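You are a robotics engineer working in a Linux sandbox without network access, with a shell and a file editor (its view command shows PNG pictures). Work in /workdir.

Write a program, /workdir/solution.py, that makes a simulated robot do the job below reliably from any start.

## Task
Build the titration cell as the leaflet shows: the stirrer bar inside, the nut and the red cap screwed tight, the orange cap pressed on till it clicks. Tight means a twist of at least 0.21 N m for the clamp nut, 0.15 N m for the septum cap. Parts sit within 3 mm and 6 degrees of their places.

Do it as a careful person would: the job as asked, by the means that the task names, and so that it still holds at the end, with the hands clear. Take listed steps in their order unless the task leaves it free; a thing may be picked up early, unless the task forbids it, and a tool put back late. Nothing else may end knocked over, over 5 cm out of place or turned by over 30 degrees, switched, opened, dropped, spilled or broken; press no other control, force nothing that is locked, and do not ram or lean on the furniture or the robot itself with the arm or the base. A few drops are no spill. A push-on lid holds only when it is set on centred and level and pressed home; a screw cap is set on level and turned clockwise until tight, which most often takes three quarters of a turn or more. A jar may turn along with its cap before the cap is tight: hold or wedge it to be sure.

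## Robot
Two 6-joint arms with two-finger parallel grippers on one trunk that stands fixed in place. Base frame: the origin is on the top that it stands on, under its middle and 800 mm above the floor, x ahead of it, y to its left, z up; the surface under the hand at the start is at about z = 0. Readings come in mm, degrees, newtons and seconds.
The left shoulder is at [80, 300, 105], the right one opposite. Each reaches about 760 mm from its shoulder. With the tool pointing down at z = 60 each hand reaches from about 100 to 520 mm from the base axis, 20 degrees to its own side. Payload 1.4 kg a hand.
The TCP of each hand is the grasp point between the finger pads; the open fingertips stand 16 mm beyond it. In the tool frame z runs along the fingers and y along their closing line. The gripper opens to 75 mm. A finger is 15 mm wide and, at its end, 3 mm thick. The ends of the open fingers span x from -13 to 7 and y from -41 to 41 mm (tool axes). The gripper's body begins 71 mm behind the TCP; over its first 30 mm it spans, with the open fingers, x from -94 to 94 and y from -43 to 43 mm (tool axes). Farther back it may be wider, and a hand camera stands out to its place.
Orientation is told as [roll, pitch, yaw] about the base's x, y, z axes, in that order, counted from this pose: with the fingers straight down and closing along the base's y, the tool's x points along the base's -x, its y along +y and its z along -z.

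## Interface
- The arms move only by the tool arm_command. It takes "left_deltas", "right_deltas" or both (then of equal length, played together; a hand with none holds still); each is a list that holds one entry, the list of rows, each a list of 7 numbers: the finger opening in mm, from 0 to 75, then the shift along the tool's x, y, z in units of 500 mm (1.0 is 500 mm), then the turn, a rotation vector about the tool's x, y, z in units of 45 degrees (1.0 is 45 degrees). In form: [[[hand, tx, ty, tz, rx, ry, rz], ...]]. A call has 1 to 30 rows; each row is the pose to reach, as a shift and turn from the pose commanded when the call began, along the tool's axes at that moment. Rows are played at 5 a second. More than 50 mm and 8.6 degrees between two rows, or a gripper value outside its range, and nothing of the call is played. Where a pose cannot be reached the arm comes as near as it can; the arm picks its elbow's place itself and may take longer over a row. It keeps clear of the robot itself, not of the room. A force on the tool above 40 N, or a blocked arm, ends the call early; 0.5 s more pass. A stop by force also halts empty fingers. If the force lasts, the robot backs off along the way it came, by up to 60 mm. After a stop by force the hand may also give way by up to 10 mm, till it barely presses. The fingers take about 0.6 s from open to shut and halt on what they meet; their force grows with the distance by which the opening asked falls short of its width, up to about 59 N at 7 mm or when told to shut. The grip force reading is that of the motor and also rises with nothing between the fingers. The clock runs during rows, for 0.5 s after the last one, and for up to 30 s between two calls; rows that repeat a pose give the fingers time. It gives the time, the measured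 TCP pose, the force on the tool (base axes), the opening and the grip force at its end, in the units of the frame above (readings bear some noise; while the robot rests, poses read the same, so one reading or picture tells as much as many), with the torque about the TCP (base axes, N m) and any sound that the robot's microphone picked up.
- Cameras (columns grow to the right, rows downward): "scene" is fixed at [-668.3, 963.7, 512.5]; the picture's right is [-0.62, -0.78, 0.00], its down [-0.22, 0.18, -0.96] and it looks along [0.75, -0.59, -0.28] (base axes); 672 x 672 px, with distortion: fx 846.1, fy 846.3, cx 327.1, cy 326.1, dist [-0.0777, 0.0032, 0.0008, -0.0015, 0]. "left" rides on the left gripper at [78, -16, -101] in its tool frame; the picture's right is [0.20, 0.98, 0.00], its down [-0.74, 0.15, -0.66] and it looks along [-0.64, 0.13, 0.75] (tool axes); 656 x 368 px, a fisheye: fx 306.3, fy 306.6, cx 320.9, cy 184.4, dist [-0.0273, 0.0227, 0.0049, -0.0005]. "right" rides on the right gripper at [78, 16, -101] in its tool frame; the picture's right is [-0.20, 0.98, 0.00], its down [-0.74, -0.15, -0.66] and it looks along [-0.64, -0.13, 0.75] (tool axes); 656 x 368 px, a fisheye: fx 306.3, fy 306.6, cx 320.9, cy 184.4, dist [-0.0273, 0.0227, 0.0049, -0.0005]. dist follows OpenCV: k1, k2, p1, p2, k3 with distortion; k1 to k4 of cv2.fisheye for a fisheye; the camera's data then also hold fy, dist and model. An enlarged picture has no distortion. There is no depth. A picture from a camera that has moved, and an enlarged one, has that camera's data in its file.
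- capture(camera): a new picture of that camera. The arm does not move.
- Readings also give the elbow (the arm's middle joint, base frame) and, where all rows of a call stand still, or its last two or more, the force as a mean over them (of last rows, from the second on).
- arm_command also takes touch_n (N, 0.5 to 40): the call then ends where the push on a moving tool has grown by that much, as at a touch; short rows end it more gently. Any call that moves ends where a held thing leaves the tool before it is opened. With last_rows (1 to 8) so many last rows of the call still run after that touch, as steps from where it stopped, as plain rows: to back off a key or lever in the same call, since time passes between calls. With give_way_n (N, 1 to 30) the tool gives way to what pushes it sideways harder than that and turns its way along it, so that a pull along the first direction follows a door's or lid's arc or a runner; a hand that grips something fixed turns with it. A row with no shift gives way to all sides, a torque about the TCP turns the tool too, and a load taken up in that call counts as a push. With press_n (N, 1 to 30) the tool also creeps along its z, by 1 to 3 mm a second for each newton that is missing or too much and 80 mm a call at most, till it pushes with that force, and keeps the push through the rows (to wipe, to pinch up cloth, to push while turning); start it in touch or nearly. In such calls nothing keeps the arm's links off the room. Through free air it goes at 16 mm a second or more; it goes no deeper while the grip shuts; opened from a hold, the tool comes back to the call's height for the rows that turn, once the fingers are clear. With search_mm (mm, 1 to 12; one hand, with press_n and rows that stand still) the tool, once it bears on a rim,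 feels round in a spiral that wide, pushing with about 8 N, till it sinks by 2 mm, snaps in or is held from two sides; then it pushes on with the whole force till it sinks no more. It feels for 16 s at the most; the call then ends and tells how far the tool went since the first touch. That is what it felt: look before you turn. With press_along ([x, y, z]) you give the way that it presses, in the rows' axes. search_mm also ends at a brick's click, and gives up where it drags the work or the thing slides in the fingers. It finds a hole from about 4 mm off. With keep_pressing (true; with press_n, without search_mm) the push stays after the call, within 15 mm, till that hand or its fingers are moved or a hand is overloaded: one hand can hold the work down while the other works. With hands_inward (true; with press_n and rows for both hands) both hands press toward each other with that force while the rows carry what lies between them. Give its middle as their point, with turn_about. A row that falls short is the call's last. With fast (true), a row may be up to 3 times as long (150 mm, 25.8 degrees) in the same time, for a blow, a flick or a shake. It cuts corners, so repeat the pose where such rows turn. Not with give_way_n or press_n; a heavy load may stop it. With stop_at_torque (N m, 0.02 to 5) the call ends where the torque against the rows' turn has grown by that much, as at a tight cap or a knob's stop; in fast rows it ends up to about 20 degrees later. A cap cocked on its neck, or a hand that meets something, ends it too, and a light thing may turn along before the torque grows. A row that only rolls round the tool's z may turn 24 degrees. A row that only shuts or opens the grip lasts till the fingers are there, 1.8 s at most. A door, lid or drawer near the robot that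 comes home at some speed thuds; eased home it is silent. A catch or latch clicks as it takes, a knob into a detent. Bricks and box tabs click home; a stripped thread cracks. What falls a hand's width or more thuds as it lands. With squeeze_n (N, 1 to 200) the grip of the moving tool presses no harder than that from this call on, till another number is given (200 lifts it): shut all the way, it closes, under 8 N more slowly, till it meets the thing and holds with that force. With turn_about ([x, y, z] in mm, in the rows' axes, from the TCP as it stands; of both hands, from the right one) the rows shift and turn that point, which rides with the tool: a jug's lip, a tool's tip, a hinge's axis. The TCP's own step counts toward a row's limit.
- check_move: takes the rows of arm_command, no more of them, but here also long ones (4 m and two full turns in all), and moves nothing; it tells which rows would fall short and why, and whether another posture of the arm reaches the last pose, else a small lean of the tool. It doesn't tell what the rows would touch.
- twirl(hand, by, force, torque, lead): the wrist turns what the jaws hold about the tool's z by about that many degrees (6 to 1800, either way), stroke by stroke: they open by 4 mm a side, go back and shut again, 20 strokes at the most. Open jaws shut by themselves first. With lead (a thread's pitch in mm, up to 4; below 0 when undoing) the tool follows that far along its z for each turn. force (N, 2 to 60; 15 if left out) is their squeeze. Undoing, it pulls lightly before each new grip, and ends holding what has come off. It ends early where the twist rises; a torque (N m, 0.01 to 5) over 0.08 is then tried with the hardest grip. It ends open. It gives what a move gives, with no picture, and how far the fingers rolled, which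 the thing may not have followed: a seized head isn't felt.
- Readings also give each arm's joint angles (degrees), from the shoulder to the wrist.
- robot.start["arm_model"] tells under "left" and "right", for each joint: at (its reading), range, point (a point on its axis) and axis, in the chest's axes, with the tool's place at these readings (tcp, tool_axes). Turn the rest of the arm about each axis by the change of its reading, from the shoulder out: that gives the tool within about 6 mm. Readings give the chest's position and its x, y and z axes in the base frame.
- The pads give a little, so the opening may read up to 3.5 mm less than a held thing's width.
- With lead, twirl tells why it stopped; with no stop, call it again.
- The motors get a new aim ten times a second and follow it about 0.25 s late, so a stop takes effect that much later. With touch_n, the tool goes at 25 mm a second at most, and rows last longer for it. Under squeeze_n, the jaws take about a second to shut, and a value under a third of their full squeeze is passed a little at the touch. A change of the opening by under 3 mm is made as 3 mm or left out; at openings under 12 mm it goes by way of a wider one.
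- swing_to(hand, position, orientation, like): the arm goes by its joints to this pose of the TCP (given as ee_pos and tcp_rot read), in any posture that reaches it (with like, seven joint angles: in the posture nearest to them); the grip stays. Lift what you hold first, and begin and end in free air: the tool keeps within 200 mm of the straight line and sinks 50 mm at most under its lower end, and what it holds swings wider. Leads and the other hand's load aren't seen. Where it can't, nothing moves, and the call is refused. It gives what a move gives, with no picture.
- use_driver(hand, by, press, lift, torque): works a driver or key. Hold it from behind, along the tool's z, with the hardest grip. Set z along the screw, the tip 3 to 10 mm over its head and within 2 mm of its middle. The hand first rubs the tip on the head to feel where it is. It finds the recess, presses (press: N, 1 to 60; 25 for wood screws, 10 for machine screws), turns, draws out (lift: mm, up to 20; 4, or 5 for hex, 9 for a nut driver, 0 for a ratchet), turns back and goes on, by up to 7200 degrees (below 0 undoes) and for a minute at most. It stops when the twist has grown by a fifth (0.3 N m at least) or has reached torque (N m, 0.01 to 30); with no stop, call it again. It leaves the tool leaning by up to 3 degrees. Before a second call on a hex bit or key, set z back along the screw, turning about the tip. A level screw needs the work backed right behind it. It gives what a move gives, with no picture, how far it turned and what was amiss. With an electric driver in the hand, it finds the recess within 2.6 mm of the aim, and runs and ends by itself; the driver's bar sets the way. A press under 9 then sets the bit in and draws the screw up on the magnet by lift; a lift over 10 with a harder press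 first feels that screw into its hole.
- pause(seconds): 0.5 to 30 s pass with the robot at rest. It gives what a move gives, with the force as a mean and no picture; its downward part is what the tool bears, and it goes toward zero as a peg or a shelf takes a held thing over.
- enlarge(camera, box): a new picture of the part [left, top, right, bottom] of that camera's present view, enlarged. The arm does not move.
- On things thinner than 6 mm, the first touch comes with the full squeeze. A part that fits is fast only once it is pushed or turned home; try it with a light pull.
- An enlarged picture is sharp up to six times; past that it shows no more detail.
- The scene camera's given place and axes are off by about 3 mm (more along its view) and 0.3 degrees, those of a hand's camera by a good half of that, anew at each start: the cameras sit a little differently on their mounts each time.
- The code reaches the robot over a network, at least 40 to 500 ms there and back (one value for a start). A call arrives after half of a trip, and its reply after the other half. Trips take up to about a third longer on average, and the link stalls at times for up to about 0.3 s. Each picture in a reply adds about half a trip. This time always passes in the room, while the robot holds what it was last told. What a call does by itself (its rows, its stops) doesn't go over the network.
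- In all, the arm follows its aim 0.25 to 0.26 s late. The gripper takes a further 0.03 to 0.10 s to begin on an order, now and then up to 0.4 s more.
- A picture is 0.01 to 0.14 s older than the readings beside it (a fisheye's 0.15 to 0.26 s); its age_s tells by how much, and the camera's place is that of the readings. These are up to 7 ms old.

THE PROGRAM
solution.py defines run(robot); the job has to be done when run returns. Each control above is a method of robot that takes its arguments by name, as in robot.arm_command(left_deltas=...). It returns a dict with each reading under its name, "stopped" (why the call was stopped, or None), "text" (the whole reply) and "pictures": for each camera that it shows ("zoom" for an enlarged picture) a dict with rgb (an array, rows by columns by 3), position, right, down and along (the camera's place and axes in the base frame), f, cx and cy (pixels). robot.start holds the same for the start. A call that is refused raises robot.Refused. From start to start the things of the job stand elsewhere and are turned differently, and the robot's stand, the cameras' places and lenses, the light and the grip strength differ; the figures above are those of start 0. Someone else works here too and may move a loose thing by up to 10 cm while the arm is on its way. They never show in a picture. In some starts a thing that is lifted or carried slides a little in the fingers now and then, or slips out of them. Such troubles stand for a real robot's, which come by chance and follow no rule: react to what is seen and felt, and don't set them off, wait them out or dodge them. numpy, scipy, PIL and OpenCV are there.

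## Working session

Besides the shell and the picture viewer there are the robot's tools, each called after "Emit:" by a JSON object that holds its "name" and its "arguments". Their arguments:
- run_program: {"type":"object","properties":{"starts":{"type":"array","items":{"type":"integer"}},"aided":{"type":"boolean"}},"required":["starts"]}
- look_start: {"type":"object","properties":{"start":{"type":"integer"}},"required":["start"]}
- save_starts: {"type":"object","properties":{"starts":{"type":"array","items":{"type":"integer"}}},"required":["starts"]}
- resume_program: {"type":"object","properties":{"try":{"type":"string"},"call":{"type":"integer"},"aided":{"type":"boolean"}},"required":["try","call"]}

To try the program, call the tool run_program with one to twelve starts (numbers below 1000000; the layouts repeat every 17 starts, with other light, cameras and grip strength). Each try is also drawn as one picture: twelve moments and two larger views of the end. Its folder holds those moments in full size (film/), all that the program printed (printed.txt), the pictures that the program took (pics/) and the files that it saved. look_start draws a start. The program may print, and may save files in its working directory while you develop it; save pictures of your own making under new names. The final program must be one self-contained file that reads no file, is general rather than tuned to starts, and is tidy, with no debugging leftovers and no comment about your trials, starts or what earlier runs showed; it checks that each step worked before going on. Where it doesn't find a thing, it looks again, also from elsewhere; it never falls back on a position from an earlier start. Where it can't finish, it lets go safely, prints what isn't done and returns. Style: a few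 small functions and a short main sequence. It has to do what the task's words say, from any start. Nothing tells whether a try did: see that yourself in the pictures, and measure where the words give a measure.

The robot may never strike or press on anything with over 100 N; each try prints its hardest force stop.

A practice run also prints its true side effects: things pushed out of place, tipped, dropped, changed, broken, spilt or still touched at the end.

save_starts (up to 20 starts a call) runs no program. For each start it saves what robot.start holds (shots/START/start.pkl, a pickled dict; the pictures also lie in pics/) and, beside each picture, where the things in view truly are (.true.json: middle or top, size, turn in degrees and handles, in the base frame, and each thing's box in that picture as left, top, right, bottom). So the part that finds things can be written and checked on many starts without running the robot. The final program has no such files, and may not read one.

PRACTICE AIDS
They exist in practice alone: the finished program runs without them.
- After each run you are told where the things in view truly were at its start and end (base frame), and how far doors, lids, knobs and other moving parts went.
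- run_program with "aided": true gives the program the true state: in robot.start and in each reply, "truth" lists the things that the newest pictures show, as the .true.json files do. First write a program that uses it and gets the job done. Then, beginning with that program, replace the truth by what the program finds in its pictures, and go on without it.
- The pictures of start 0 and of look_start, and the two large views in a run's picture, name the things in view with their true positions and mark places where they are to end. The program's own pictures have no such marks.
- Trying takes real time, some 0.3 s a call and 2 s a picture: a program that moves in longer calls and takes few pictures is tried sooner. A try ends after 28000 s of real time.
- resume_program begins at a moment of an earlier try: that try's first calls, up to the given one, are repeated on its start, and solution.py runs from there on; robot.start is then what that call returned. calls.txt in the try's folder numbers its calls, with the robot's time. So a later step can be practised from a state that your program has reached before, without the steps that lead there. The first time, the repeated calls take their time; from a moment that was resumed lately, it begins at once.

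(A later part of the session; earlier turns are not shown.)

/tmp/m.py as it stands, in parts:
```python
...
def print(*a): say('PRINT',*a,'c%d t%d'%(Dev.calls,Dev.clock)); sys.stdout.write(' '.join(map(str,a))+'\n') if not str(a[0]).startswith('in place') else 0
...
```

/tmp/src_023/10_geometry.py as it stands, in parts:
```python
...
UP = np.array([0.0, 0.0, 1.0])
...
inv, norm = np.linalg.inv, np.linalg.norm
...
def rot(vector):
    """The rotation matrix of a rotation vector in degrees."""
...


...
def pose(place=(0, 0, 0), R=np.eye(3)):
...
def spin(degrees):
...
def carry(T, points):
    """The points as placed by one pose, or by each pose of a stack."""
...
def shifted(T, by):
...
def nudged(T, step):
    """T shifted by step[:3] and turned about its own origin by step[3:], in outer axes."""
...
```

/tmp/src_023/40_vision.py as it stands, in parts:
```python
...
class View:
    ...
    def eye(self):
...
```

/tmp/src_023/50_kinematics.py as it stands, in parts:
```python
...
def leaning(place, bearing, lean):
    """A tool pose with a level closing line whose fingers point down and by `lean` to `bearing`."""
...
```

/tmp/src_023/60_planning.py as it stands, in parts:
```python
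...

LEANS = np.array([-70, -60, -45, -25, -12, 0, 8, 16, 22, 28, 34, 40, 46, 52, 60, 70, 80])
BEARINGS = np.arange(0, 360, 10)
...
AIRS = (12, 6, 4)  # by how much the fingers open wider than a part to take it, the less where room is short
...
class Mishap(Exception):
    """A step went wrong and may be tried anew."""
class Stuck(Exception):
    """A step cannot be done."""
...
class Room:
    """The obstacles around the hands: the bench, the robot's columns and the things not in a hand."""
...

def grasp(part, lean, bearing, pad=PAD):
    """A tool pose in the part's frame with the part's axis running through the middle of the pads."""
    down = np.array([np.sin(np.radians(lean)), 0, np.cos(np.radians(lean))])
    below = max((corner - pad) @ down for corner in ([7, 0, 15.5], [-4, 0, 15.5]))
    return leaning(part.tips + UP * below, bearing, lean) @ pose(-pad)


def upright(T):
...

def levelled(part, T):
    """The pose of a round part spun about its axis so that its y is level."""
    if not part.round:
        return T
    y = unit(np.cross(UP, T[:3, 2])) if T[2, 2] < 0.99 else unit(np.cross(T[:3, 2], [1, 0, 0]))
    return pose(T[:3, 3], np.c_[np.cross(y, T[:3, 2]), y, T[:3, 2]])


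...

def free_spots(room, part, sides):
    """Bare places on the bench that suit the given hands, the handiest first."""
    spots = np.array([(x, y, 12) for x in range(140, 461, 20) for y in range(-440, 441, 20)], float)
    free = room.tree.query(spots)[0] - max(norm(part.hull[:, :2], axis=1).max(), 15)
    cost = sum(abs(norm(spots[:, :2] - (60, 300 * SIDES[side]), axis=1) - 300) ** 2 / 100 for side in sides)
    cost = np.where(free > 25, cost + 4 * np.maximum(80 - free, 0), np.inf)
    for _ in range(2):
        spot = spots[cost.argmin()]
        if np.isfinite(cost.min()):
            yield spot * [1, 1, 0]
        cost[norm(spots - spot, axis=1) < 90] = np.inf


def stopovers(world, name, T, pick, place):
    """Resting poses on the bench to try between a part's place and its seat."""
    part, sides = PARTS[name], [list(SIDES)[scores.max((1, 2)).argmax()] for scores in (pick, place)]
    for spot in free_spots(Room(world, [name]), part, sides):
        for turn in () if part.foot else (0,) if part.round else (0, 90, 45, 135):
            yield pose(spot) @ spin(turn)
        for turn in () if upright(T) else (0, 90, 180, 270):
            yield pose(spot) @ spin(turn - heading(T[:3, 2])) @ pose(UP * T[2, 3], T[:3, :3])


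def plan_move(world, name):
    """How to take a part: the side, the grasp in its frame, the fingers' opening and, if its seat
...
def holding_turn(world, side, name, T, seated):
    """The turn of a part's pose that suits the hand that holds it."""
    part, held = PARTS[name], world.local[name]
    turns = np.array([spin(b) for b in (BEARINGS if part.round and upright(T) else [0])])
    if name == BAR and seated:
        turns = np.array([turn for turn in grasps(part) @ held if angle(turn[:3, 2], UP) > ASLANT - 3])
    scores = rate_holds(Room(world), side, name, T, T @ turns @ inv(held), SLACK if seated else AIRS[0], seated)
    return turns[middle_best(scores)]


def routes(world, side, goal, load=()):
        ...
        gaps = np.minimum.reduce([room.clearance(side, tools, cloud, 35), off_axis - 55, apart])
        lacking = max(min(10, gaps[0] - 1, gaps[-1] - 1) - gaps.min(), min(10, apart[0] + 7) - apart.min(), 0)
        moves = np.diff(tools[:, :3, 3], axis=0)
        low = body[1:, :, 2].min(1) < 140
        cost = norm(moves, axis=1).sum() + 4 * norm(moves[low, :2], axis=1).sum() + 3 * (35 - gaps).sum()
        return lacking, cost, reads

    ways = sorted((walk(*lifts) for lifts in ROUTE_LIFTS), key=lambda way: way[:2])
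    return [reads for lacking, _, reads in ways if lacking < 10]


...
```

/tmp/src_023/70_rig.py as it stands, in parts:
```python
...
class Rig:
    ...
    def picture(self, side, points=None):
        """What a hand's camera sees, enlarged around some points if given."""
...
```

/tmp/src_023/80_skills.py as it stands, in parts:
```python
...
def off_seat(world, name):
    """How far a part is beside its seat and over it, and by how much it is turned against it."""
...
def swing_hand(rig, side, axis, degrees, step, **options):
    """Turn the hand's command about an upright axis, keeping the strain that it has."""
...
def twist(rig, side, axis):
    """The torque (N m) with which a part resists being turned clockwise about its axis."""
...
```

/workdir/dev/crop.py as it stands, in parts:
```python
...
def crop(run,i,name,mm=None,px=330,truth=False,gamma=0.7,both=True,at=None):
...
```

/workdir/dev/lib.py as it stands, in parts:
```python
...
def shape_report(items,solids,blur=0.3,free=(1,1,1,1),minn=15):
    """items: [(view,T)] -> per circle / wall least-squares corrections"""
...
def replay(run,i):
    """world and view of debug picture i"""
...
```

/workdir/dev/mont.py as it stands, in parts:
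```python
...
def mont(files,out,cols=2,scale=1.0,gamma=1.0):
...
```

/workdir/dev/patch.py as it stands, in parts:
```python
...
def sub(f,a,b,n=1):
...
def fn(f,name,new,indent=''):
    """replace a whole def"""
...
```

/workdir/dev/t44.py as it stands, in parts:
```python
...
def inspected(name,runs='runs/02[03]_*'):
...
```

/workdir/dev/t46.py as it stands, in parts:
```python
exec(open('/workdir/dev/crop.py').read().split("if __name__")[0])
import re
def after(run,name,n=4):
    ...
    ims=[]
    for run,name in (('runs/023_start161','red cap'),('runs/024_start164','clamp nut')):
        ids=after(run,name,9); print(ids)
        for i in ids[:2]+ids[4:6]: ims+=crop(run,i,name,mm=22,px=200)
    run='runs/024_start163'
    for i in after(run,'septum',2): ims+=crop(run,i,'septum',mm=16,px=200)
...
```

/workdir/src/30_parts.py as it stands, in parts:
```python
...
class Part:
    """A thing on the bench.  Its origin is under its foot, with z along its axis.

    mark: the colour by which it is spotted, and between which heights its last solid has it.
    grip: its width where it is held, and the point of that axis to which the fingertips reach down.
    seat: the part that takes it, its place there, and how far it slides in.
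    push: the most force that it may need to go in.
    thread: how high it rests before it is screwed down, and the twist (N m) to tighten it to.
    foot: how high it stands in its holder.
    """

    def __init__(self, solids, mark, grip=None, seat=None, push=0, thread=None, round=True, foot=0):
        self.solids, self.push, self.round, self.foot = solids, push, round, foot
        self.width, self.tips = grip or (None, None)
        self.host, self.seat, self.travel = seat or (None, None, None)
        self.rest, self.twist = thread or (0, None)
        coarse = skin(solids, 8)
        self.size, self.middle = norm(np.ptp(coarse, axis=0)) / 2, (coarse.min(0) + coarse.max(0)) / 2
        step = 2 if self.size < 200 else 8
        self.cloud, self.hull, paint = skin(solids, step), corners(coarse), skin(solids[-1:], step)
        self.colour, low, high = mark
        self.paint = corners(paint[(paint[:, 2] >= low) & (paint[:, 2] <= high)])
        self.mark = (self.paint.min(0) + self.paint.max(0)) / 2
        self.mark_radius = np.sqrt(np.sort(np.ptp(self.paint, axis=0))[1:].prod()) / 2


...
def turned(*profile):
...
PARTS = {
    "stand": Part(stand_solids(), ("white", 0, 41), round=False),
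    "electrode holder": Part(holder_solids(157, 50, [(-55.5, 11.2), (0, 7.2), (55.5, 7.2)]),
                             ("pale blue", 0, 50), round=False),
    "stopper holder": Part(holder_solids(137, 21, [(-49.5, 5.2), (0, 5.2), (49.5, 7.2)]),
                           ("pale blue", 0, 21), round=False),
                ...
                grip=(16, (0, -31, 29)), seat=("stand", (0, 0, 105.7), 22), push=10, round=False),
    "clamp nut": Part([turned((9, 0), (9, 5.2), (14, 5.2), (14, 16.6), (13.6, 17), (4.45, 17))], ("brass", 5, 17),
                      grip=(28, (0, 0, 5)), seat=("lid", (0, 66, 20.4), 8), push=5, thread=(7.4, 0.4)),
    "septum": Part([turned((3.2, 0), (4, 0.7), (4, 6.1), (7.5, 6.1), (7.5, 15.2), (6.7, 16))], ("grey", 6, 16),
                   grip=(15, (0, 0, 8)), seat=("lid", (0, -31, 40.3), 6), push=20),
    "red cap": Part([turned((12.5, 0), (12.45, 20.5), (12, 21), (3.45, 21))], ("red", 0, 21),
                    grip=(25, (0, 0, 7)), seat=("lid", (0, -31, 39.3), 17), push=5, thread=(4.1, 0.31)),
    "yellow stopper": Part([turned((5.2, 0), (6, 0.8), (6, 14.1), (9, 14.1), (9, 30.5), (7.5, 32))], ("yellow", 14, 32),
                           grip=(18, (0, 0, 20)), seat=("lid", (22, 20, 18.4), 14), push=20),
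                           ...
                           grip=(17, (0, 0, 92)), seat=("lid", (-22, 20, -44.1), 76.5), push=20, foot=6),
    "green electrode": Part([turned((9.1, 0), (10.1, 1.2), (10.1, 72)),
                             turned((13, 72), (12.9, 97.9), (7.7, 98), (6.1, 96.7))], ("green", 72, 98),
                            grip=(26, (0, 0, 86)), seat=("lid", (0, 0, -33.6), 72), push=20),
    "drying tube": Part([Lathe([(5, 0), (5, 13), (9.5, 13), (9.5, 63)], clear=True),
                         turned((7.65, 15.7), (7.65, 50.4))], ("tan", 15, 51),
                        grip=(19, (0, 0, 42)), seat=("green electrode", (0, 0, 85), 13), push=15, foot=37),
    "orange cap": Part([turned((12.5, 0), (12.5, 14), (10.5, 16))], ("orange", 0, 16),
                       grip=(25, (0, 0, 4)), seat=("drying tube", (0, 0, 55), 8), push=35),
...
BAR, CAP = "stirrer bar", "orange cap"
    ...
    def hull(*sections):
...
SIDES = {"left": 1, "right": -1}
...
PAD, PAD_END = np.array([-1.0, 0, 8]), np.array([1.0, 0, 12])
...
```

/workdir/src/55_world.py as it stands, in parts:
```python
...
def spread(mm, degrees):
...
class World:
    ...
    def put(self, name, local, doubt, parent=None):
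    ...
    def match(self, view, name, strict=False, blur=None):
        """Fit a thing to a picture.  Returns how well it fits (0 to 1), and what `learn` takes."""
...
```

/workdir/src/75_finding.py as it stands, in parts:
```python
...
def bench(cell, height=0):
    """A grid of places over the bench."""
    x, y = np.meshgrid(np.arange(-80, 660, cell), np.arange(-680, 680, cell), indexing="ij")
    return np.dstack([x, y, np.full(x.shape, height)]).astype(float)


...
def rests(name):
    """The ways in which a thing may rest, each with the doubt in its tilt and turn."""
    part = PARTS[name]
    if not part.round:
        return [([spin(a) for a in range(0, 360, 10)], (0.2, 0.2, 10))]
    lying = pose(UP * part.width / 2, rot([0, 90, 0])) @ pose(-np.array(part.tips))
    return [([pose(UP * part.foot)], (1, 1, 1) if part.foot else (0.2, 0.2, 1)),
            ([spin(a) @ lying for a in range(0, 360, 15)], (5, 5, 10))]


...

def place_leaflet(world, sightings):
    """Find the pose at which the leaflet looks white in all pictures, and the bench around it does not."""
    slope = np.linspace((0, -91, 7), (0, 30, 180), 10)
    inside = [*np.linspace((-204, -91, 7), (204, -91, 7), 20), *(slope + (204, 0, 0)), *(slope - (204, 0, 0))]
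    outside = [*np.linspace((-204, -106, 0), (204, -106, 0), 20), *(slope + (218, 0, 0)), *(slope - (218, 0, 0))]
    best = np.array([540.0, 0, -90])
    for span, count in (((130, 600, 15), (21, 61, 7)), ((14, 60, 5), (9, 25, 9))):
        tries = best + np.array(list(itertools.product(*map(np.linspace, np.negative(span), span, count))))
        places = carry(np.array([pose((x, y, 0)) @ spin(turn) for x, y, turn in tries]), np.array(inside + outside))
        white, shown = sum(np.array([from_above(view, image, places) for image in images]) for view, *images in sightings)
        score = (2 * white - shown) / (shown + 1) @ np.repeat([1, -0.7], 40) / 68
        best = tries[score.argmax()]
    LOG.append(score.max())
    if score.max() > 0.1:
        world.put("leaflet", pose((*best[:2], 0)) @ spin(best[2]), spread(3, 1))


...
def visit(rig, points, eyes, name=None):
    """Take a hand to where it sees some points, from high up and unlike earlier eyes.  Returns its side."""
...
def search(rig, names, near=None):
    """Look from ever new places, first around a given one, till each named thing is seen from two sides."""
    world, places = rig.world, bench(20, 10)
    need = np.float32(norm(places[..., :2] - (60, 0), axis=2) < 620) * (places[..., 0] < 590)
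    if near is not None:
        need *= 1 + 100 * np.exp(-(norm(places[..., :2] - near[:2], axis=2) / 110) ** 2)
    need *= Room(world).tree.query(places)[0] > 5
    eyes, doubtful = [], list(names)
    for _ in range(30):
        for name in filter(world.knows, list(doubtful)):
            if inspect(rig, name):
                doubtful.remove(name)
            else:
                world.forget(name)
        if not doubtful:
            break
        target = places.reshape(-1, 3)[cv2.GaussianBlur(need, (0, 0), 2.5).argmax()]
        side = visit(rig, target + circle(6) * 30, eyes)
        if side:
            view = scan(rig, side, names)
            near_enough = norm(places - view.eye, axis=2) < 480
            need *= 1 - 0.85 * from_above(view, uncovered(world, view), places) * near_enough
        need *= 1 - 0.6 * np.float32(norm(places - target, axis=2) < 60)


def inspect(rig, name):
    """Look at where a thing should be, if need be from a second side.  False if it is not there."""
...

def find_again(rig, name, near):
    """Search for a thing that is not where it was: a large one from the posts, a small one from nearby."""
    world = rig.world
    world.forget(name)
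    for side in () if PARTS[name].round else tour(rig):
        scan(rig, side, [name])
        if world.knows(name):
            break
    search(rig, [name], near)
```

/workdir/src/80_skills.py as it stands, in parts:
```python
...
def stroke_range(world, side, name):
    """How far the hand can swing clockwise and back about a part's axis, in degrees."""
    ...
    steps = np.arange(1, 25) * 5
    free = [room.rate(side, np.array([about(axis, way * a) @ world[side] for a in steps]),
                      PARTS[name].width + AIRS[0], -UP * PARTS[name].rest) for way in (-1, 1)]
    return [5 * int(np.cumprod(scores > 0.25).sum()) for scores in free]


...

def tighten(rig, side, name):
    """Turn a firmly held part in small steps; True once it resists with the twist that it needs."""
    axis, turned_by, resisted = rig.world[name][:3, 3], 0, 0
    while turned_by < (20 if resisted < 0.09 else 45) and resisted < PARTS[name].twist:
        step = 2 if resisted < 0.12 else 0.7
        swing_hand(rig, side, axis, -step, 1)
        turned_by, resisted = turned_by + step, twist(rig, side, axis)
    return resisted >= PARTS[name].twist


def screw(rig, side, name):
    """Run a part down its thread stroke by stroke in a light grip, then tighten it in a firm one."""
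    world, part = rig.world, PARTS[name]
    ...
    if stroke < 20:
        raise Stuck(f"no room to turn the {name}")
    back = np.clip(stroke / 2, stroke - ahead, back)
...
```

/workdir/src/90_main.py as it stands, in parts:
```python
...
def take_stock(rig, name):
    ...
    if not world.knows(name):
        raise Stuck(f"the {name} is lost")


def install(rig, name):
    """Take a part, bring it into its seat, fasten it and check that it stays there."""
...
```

View /tmp/a.png

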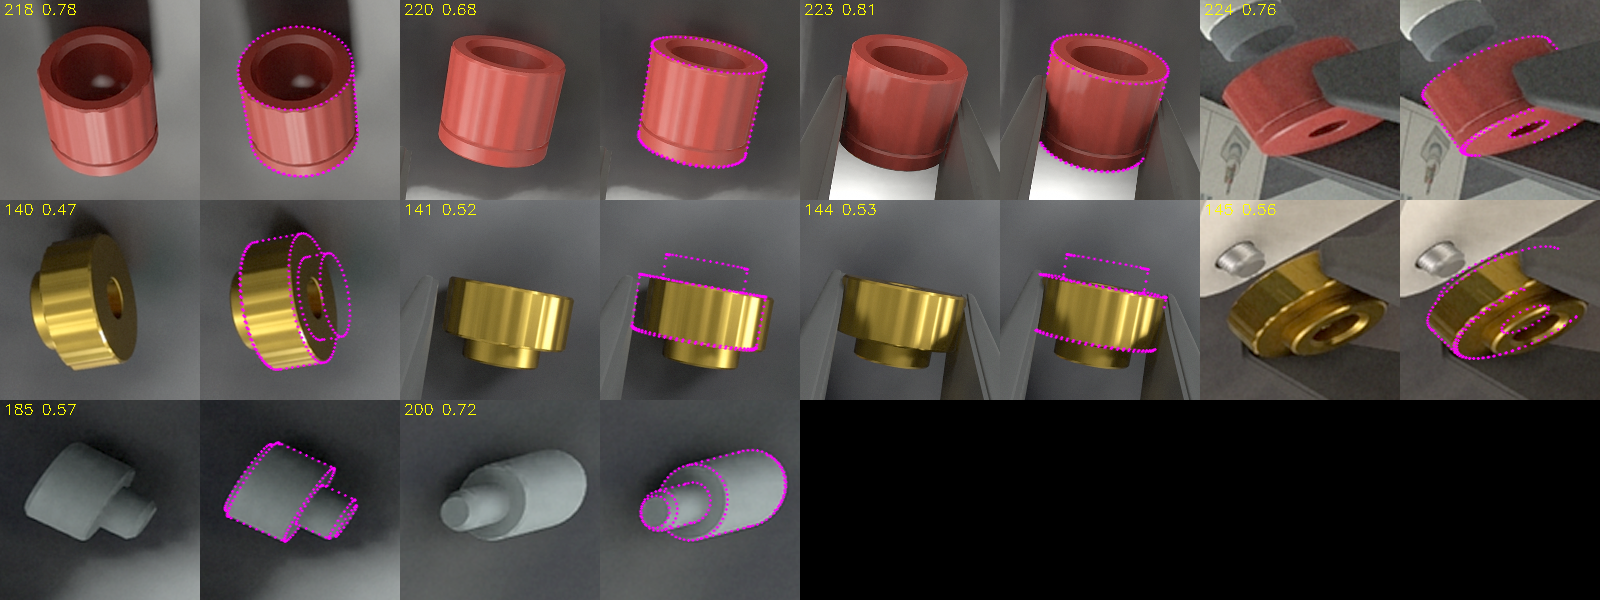

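```bash
cd /workdir && python3 - <<'EOF'
exec(open('/workdir/dev/patch.py').read())
F='30_parts.py'
sub(F,"turned((9, 0), (9, 5.2), (14, 5.2), (14, 16.6), (13.6, 17), (4.45, 17))], (\"brass\", 5, 17),\n                      grip","turned((4.9, 0), (9, 0), (9, 5.2), (14, 5.2), (14, 16.6), (13.6, 17), (4.45, 17))],\n                      (\"brass\", 5, 17), grip")
sub(F,"turned((12.5, 0), (12.45, 20.5), (12, 21), (3.45, 21))","turned((8.2, 1.2), (9.4, 0), (12.5, 0), (12.45, 20.5), (12, 21), (3.45, 21))")
sub(F,"turned((12.5, 0), (12.5, 14), (10.5, 16))","turned((9.6, 1.2), (10.8, 0), (12.5, 0), (12.5, 14), (10.5, 16))")
sub(F,"thread=(7.4, 0.4)","thread=(7.4, 0.21)")
sub(F,"thread=(4.1, 0.31)","thread=(4.1, 0.15)")
sub(F,"and the twist (N m) to tighten it to.","and the twist (N m) at which it is tight.")
P='60_planning.py'
sub(P,"52, 60, 70, 80])","52, 60, 70, 80, 130, 145])")
fn(P,'grasp','''
def grasp(part, lean, bearing, pad=PAD):
    """A tool pose in the part's frame with the part's axis running through the middle of the pads."""
    down = np.array([np.sin(np.radians(lean)), 0, np.cos(np.radians(lean))])
    below = max((corner - pad) @ down for corner in ([7, 0, 15.5], [-4, 0, 15.5]))
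    return leaning(part.tips + UP * below if lean < 90 else part.middle, bearing, lean) @ pose(-pad)
''')
sub(P,'''def levelled(''','''def lying(part):
    return pose(UP * part.width / 2, rot([0, 90, 0])) @ pose(-np.array(part.tips))


def levelled(''')
sub(P,"if T[2, 2] < 0.99 else","if abs(T[2, 2]) < 0.99 else")
sub(P,"def free_spots(room, part, sides):","def free_spots(room, radius, sides):")
sub(P," - max(norm(part.hull[:, :2], axis=1).max(), 15)"," - max(radius, 15)")
fn(P,'stopovers','''
def stopovers(world, name, T, pick, place):
    """Resting poses on the bench to try between a part's place and its seat."""
    part, sides = PARTS[name], [list(SIDES)[scores.max((1, 2)).argmax()] for scores in (pick, place)]
    radius = norm(carry(np.eye(4) if upright(T) else lying(part), part.hull)[:, :2], axis=1).max()
    for spot in free_spots(Room(world, [name]), radius, sides):
        for turn in () if part.foot else (0,) if part.round else (0, 90, 45, 135):
            yield pose(spot) @ spin(turn)
        for turn in () if upright(T) else (0, 90, 180, 270):
            yield pose(spot) @ spin(turn) @ lying(part)
''')
sub(P,"(BEARINGS if part.round and upright(T) else [0])","(BEARINGS if part.round else [0])")
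sub(P,"    return [reads for lacking, _, reads in ways if lacking < 10]","    return [reads for lacking, _, reads in ways[:4] if lacking < 10]")
D='75_finding.py'
sub(D,"""    lying = pose(UP * part.width / 2, rot([0, 90, 0])) @ pose(-np.array(part.tips))
""","")
sub(D,"spin(a) @ lying for","spin(a) @ lying(part) for")
sub(D,"np.arange(-80, 660, cell), np.arange(-680, 680, cell)","np.arange(-80, 720, cell), np.arange(-720, 720, cell)")
sub(D,"""        need *= 1 + 100 * np.exp(-(norm(places[..., :2] - near[:2], axis=2) / 110) ** 2)""",
"""        need += 100 * np.exp(-(norm(places[..., :2] - near[:2], axis=2) / 110) ** 2)""")
sub(D,'''def find_again(''','''def tell_ends(rig, name):
    """See from three sides whether a part that has fallen is the other way round than it seemed."""
    world, part, T = rig.world, PARTS[name], rig.world[name]
    flipped = T @ pose(part.mark, rot([180, 0, 0])) @ pose(-part.mark)
    ways = [T, shifted(flipped, -UP * carry(flipped, part.hull)[:, 2].min())]
    eyes, votes, around = [], np.array([0.1, 0]), np.vstack([carry(way, part.hull) for way in ways])
    for _ in range(3):
        side = visit(rig, around[::8], eyes, name)
        if side:
            view = rig.picture(side, around)
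            for k, way in enumerate(ways):
                world.put(name, way, spread((4, 4, 1), 3))
                votes[k] += world.match(view, name, True)[0]
    world.put(name, ways[votes.argmax()], spread((4, 4, 1), 3))
    inspect(rig, name)


def find_again(''')
sub(D,"""        place_leaflet(world, sightings)
        search(rig, then)
""","""        place_leaflet(world, sightings)
        search(rig, then)
    for name in world.things:
        if not upright(world[name]):
            tell_ends(rig, name)
""")
M='90_main.py'
sub(M,'''        raise Stuck(f"the {name} is lost")
''','''        raise Stuck(f"the {name} is lost")
    if part.round and name != BAR and not (part.foot and upright(world[name])):
        tell_ends(rig, name)
''')
S='80_skills.py'
fn(S,'tighten','''
def tighten(rig, side, name):
    """Turn a firmly held part in small steps.  True if it has resisted with well over the twist it needs."""
    axis, needed = rig.world[name][:3, 3], PARTS[name].twist
    turned_by, most, twists = 0, 0, [0, 0]
    while turned_by < (20 if most < 0.09 else 45) and most < min(needed + 0.18, twists[-1] + 0.25):
        step = 2 if most < 0.12 else 0.8
        swing_hand(rig, side, axis, -step, 1)
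        twists.append(twist(rig, side, axis))
        turned_by, most = turned_by + step, max(most, np.median(twists[-3:]))
    return most > needed + 0.1
''')
sub(S,"PARTS[name].width + AIRS[0], -UP * PARTS[name].rest) for way","PARTS[name].width + AIRS[0], -UP * off_seat(world, name)[1]) for way")
sub(S,'raise Stuck(f"no room to turn the {name}")','raise Mishap(f"no room to turn the {name}")')
EOF
cat > dev/t47.py <<'EOF'
exec(open('/workdir/dev/t46.py').read().split("if __name__")[0]); exec(open('/workdir/dev/t44.py').read().split("if __name__")[0].split('\n',1)[1])
def two(r,i,name):
    w,v=replay(r,i); part=PARTS[name]; s,les=w.match(v,name); T=nudged(w[name],les[2])
    f=T @ pose(part.mark, rot([180, 0, 0])) @ pose(-part.mark); out=[]
    for way in [T, shifted(f, -UP * carry(f, part.hull)[:, 2].min())]:
        w.put(name,way,spread((4,4,1),3)); out.append(w.match(v,name,True)[0])
    return '%.2f/%.2f'%tuple(out)
for name in ('clamp nut','red cap',CAP,'septum','yellow stopper','green electrode'):
    print(name,*[two(r,i,name) for r,i in inspected(name,'runs/023*')[:7]])
for r,name,n in (('runs/023_start161','red cap',3),('runs/024_start164','clamp nut',3),('runs/024_start163','septum',4),('runs/024_start166','yellow stopper',3),('runs/024_start166','drying tube',3)):
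    print('lying',name,*[two(r,i,name) for i in after(r,name,n)])
EOF
python3 dev/t47.py
```

```text
Traceback (most recent call last):
  File "/workdir/dev/t47.py", line 1, in <module>
    exec(open('/workdir/dev/t46.py').read().split("if __name__")[0]); exec(open('/workdir/dev/t44.py').read().split("if __name__")[0].split('\n',1)[1])
    ~~~~^^^^^^^^^^^^^^^^^^^^^^^^^^^^^^^^^^^^^^^^^^^^^^^^^^^^^^^^^^^^
  File "<string>", line 1
    exec(open('/workdir/dev/crop.py').read().split("
                                                   ^
SyntaxError: unterminated string literal (detected at line 1)
```

```bash
cd /workdir && sed -i "1s/.*/exec(open('\/workdir\/dev\/t46.py').read().split('\\\\nif __name__')[0]); exec(open('\/workdir\/dev\/t44.py').read().split('\\\\nif __name__')[0].split('\\\\n',1)[1])/" dev/t47.py && head -1 dev/t47.py && python3 dev/t47.py
```

```text
exec(open('/workdir/dev/t46.py').read().split('\nif __name__')[0]); exec(open('/workdir/dev/t44.py').read().split('\nif __name__')[0].split('\n',1)[1])
clamp nut 0.71/0.51 0.66/0.37 0.70/0.34 0.64/0.35 0.71/0.45 0.68/0.37 0.64/0.35
red cap 0.79/0.42 0.75/0.43 0.73/0.51 0.76/0.38 0.74/0.41 0.79/0.44 0.76/0.48
orange cap 0.81/0.44 0.82/0.23 0.87/0.30 0.84/0.50 0.92/0.41 0.91/0.38
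septum 0.79/0.56 0.79/0.48 0.72/0.48 0.82/0.47 0.67/0.44 0.74/0.52
yellow stopper 0.83/0.47 0.85/0.44 0.82/0.45 0.82/0.28 0.80/0.44 0.81/0.45
green electrode 0.77/0.21 0.79/0.29 0.81/0.24 0.84/0.32 0.74/0.23 0.74/0.22 0.79/0.22
lying red cap 0.55/0.71 0.72/0.70 0.73/0.70
lying clamp nut 0.43/0.61 0.41/0.59 0.50/0.54
lying septum 0.55/0.46 0.73/0.56 0.64/0.41 0.12/0.11
lying yellow stopper 0.86/0.47 0.81/0.40 0.80/0.43
lying drying tube 0.39/0.35 0.45/0.37 0.42/0.39
```

```bash
cd /workdir && cat > dev/t48.py <<'EOF'
exec(open('/workdir/dev/t46.py').read().split('\nif __name__')[0])
r='runs/023_start161'; items=[]
for i in (218,220,221,222):
    w,v=replay(r,i); s,les=w.match(v,'red cap'); items.append((v,nudged(w['red cap'],les[2])))
for prof in (((8.2,1.2),(9.4,0)),((8.7,1.2),(10,0))):
    shape_report(items,[turned(*prof,(12.5, 0), (12.45, 20.5), (12, 21), (3.45, 21))],0.25,(1,1,0,0))
ims=[]
r='runs/024_start166'
for i in after(r,'drying tube',3): ims+=crop(r,i,'drying tube',mm=40,px=300)
ims+=crop('runs/023_start161',218,'red cap',mm=17,px=300)
mont(ims,'/tmp/a.png',4)
EOF
python3 dev/t48.py
```

```text
0 c   8.2   1.2 n  204 found 0.86 dr,dz,dx,dy [ 0.04 -0.1   0.    0.  ]
0 c   9.4   0.0 n  336 found 0.78 dr,dz,dx,dy [ 0.18 -0.01  0.    0.  ]
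0 c  12.0  21.0 n  163 found 0.97 dr,dz,dx,dy [ 0.1  -0.13  0.    0.  ]
0 c  12.4  20.5 n  235 found 0.92 dr,dz,dx,dy [-0.04  0.12  0.    0.  ]
0 c  12.5   0.0 n  448 found 0.77 dr,dz,dx,dy [-0.18  0.04  0.    0.  ]
0 w  12.5  10.0 n  232 found 0.98 dr,dz,dx,dy [-0.01 -0.    0.    0.  ]
0 c   8.7   1.2 n  221 found 0.72 dr,dz,dx,dy [-0.13  0.03  0.    0.  ]
0 c  10.0   0.0 n  356 found 0.66 dr,dz,dx,dy [-0.29  0.    0.    0.  ]
0 c  12.0  21.0 n  163 found 0.97 dr,dz,dx,dy [ 0.1  -0.13  0.    0.  ]
0 c  12.4  20.5 n  235 found 0.92 dr,dz,dx,dy [-0.04  0.12  0.    0.  ]
0 c  12.5   0.0 n  448 found 0.77 dr,dz,dx,dy [-0.18  0.04  0.    0.  ]
0 w  12.5  10.0 n  232 found 0.98 dr,dz,dx,dy [-0.01 -0.    0.    0.  ]
```

```bash
cd /workdir && wc -l src/*.py && cat src/75_finding.py
```

```text
   93 src/10_geometry.py
  123 src/20_solids.py
  120 src/30_parts.py
  137 src/40_vision.py
   98 src/50_kinematics.py
  201 src/55_world.py
  281 src/60_planning.py
  130 src/70_rig.py
  261 src/75_finding.py
  350 src/80_skills.py
  104 src/90_main.py
 1898 total


# ---------------------------------------------------------------- finding things

HUES = {"red": (2, 9, 0.25), "orange": (23.5, 8, 0.3), "green": (137, 25, 0.22), "blue": (222, 7, 0.45),
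        "yellow": (44, 10, 0.3), "brass": (48, 17, 0.25), "tan": (42, 20, 0.1), "pale blue": (208, 8, 0.2)}
POSTS = [(10, 60), (-40, 90), (-60, 110), (-20, -90), (10, -110)]  # turret and roll of the raised hand
HOLDERS = ["electrode holder", "stopper holder"]
LARGE = ["lid", "stand", *HOLDERS]
SMALL = [name for colour in [*HUES, "grey"] for name in STEPS if PARTS[name].round and PARTS[name].colour == colour]


def bench(cell, height=0):
    """A grid of places over the bench."""
    x, y = np.meshgrid(np.arange(-80, 720, cell), np.arange(-720, 720, cell), indexing="ij")
    return np.dstack([x, y, np.full(x.shape, height)]).astype(float)


def from_above(view, image, places):
    """The values of an image at those of the places that are near enough to the camera."""
    values = cv2.remap(np.float32(image), np.float32(view.project(places)), None, cv2.INTER_LINEAR)
    return values * (norm(places - view.eye, axis=2) < 600)


def tint(view, colour):
    """How well each pixel has a colour (0 to 1), with the camera's cast taken out."""
    hue, saturation, value = cv2.split(cv2.cvtColor(np.float32(view.smooth / view.cast / 255), cv2.COLOR_RGB2HSV))
    if colour in HUES:
        middle, width, least = HUES[colour]
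        glare = 0.6 * ((middle + 60) % 120 - 60) * (view.smooth.max(2) > 240)  # glare shifts the hue this way
        off = wrap(hue - middle) - np.clip(wrap(hue - middle), np.minimum(glare, 0), np.maximum(glare, 0))
        return np.exp(-(off / width) ** 4) * np.clip((saturation - least) / 0.08 + 0.5, 0, 1)
    if colour in ("white", "paper"):
        strength = (value - 0.33) / 0.15
    else:
        around = cv2.medianBlur(np.uint8(np.clip(value * 255, 0, 255)), 21) / 255
        strength = (abs(np.log((value + 0.05) / (around + 0.05))) - 0.04) / 0.7
    return np.float32(np.clip(strength, 0, 1) * np.clip((0.3 - saturation) / 0.1, 0, 1))


def silhouette(view, clouds):
    """The pixels within the outline of any of some convex clouds."""
    mask = np.zeros(view.rgb.shape[:2], np.uint8)
    for points in clouds:
        points = points[(points - view.eye) @ view.T[:3, 2] > 5]
        if len(points) > 2:
            cv2.fillConvexPoly(mask, cv2.convexHull(np.int32(np.clip(view.project(points), -9e3, 9e3).round())), 1)
    return mask


def pieces(bodies):
    return [carry(T, solid.rough) for solids, T in bodies for solid in solids]


def uncovered(world, view, colour="grey"):
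    """The pixels that show neither the robot nor a known thing that could pass for this colour."""
    unlike = {"grey": [], "white": [], "pale blue": [], "paper": ["leaflet"]}.get(colour, ["stand", *HOLDERS])
    bodies = [(PARTS[name].solids, world[name]) for name in world.things if name not in unlike]
    return 1 - cv2.dilate(silhouette(view, pieces(bodies + world.both_arms() + MOUNTS)), np.ones((5, 5)))


def spots(world, view, part):
    """Places where a picture shows a patch of a part's colour and size, the clearest first."""
    cell = max(2, part.mark_radius / 5)
    places, radius = bench(cell, part.mark[2] + part.foot), part.mark_radius / cell
    free = uncovered(world, view, part.colour)
    plan, shown = (from_above(view, image, places) for image in (tint(view, part.colour) * free, free))
    middle, around = (cv2.GaussianBlur(plan, (0, 0), k * radius) for k in (0.6, 1.6))
    score = (middle - 1.3 * around) * (cv2.GaussianBlur(shown, (0, 0), 0.6 * radius) > 0.6)
    peaks = (score == cv2.dilate(score, np.ones((int(2 * radius) | 1,) * 2))) & (score > 0.06)
    return places[peaks][np.argsort(-score[peaks])]


def likeness(world, view, part, T):
    """How well a part's colour fills its outline and stays inside it (at most 1)."""
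    paint, free = tint(view, part.colour), uncovered(world, view, part.colour)
    inside = silhouette(view, [carry(T, part.paint)])
    width = int(0.2 * np.sqrt(inside.sum())) + 1
    around = cv2.dilate(inside, np.ones((2 * width + 1,) * 2)) * (1 - inside)
    return (((2 * paint - 1) * inside - paint * around) * free).sum() / ((inside * free).sum() + 20)


def rests(name):
    """The ways in which a thing may rest, each with the doubt in its tilt and turn."""
    part = PARTS[name]
    if not part.round:
        return [([spin(a) for a in range(0, 360, 10)], (0.2, 0.2, 10))]
    return [([pose(UP * part.foot)], (1, 1, 1) if part.foot else (0.2, 0.2, 1)),
            ([spin(a) @ lying(part) for a in range(0, 360, 15)], (5, 5, 10))]


def on_ray(eye, point, height):
    return eye + (point - eye) * (height - eye[2]) / (point[2] - eye[2])


def recognise(world, view, name, spot):
    """Fit a thing to a spot of its colour.  If edges and colour speak for it, it becomes known."""
    part, best = PARTS[name], (0.62, None, None)
    for poses, degrees in rests(name):
        guesses = [shifted(T, on_ray(view.eye, spot, mark[2]) - mark) for T in poses for mark in [carry(T, part.mark)]]
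        view.screens = world.screens(view.eye, spot, 2 * part.size) + world.both_arms()
        for T in seek(view, part.solids, guesses, 4 + part.mark_radius * 0.7, 0.3 + part.size / 50, 4):
            place = on_ray(view.eye, T[:3, 3], poses[0][2, 3])
            prior = pose(place, T[:3, :3]), spread((50, 50, 1 if place[2] > 3 else 0.2), degrees)
            world.put(name, *prior)
            (share, lesson), shown = world.match(view, name, True, 1 + part.size / 25), world.shows(view, name)
            world.forget(name)
            if share > 0.42 and shown > (0.5 if part.round else 0.8):
                plain = name == "lid" or part.colour in ("white", "grey")
                colour = 0.1 if plain else likeness(world, view, part, nudged(prior[0], lesson[2]))
                evidence = share + colour * (0.1 if name in HOLDERS else 0.3) - (0 if upright(T) else 0.05)
                LOG.append((name, share, colour, shown, nudged(prior[0], lesson[2]), evidence))
                if colour >= 0.1 and evidence > best[0]:
                    best = (evidence, prior, lesson)
    if best[1]:
        world.put(name, *best[1])
        world.learn(*best[2])


LOG = []


def missing(world, names):
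    return [name for name in names if not world.knows(name)]


def scan(rig, side, names):
    """Correct an arm's flaws by the large things that its camera sees, then look for the named things."""
    world, view = rig.world, rig.picture(side)
    for name in filter(world.knows, LARGE):
        if world.shows(view, name) > 0.6 and norm(world[name][:3, 3] - view.eye) < 600:
            world.measure(view, name, CLEAR, True)
    for name in missing(world, names):
        part, view.T = PARTS[name], world[view.camera]
        for spot in spots(world, view, part)[:3 if part.round else 5]:
            if not world.knows(name):
                around = spot + STAR * (norm(part.hull - part.mark, axis=1).max() + 10)
                recognise(world, rig.picture(side, around) if part.round else view, name, spot)
    view.T = world[view.camera]
    return view


def tour(rig):
    """Take each hand, held high, through its posts; yields the side at each of them."""
    for side in SIDES:
        rig.grip[side] = 10
        for post in POSTS:
            rig.park(side, *post)
            yield side
        rig.park(side)


def place_leaflet(world, sightings):
    """Find the pose at which the leaflet looks white in all pictures, and the bench around it does not."""
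    slope = np.linspace((0, -91, 7), (0, 30, 180), 10)
    inside = [*np.linspace((-204, -91, 7), (204, -91, 7), 20), *(slope + (204, 0, 0)), *(slope - (204, 0, 0))]
    outside = [*np.linspace((-204, -106, 0), (204, -106, 0), 20), *(slope + (218, 0, 0)), *(slope - (218, 0, 0))]
    best = np.array([540.0, 0, -90])
    for span, count in (((130, 600, 15), (21, 61, 7)), ((14, 60, 5), (9, 25, 9))):
        tries = best + np.array(list(itertools.product(*map(np.linspace, np.negative(span), span, count))))
        places = carry(np.array([pose((x, y, 0)) @ spin(turn) for x, y, turn in tries]), np.array(inside + outside))
        white, shown = sum(np.array([from_above(view, image, places) for image in images]) for view, *images in sightings)
        score = (2 * white - shown) / (shown + 1) @ np.repeat([1, -0.7], 40) / 68
        best = tries[score.argmax()]
    LOG.append(score.max())
    if score.max() > 0.1:
        world.put("leaflet", pose((*best[:2], 0)) @ spin(best[2]), spread(3, 1))


def survey(rig):
    """Find everything.  The large things come first, as they show the arms' flaws and hide the others."""
    world = rig.world
    for names, then in ((LARGE, []), (LARGE, LARGE), (SMALL, SMALL)):
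        sightings = []
        for side in tour(rig):
            view = scan(rig, side, names)
            free = uncovered(world, view, "paper")
            sightings.append((view, tint(view, "paper") * free, free))
        place_leaflet(world, sightings)
        search(rig, then)
    for name in world.things:
        if not upright(world[name]):
            tell_ends(rig, name)


def visit(rig, points, eyes, name=None):
    """Take a hand to where it sees some points, from high up and unlike earlier eyes.  Returns its side."""
    world = rig.world
    for side in sorted(SIDES, key=lambda side: -SIDES[side] * points[:, 1].mean()):
        rig.park(other(side))
        keep_off = [robot_cloud(world, other(side), world[other(side)])]
        goal = viewpoint(world, side, points, 300, keep_off, eyes[-2:], name, floor=105)
        rig.grip[side] = 10
        if goal is not None and rig.travel(side, goal):
            eyes.append(world[side + " camera"][:3, 3])
            return side
    return None


def search(rig, names, near=None):
    """Look from ever new places, first around a given one, till each named thing is seen from two sides."""
    world, places = rig.world, bench(20, 10)
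    need = np.float32(norm(places[..., :2] - (60, 0), axis=2) < 620) * (places[..., 0] < 590)
    if near is not None:
        need += 100 * np.exp(-(norm(places[..., :2] - near[:2], axis=2) / 110) ** 2)
    need *= Room(world).tree.query(places)[0] > 5
    eyes, doubtful = [], list(names)
    for _ in range(30):
        for name in filter(world.knows, list(doubtful)):
            if inspect(rig, name):
                doubtful.remove(name)
            else:
                world.forget(name)
        if not doubtful:
            break
        target = places.reshape(-1, 3)[cv2.GaussianBlur(need, (0, 0), 2.5).argmax()]
        side = visit(rig, target + circle(6) * 30, eyes)
        if side:
            view = scan(rig, side, names)
            near_enough = norm(places - view.eye, axis=2) < 480
            need *= 1 - 0.85 * from_above(view, uncovered(world, view), places) * near_enough
        need *= 1 - 0.6 * np.float32(norm(places - target, axis=2) < 60)


def inspect(rig, name):
    """Look at where a thing should be, if need be from a second side.  False if it is not there."""
    world, part = rig.world, PARTS[name]
    eyes = [world[side + " camera"][:3, 3] for side in SIDES]
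    for _ in range(2):
        side = visit(rig, carry(world[name], part.cloud[::len(part.cloud) // 20]), eyes, name)
        if side is None or rig.look(side, name, CLEAR if name in HOLDERS else FOUND, True):
            return True
    return False


def tell_ends(rig, name):
    """See from three sides whether a part that has fallen is the other way round than it seemed."""
    world, part, T = rig.world, PARTS[name], rig.world[name]
    flipped = T @ pose(part.mark, rot([180, 0, 0])) @ pose(-part.mark)
    ways = [T, shifted(flipped, -UP * carry(flipped, part.hull)[:, 2].min())]
    eyes, votes, around = [], np.array([0.1, 0]), np.vstack([carry(way, part.hull) for way in ways])
    for _ in range(3):
        side = visit(rig, around[::8], eyes, name)
        if side:
            view = rig.picture(side, around)
            for k, way in enumerate(ways):
                world.put(name, way, spread((4, 4, 1), 3))
                votes[k] += world.match(view, name, True)[0]
    world.put(name, ways[votes.argmax()], spread((4, 4, 1), 3))
    inspect(rig, name)


def find_again(rig, name, near):
    """Search for a thing that is not where it was: a large one from the posts, a small one from nearby."""
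    world = rig.world
    world.forget(name)
    for side in () if PARTS[name].round else tour(rig):
        scan(rig, side, [name])
        if world.knows(name):
            break
    search(rig, [name], near)
```

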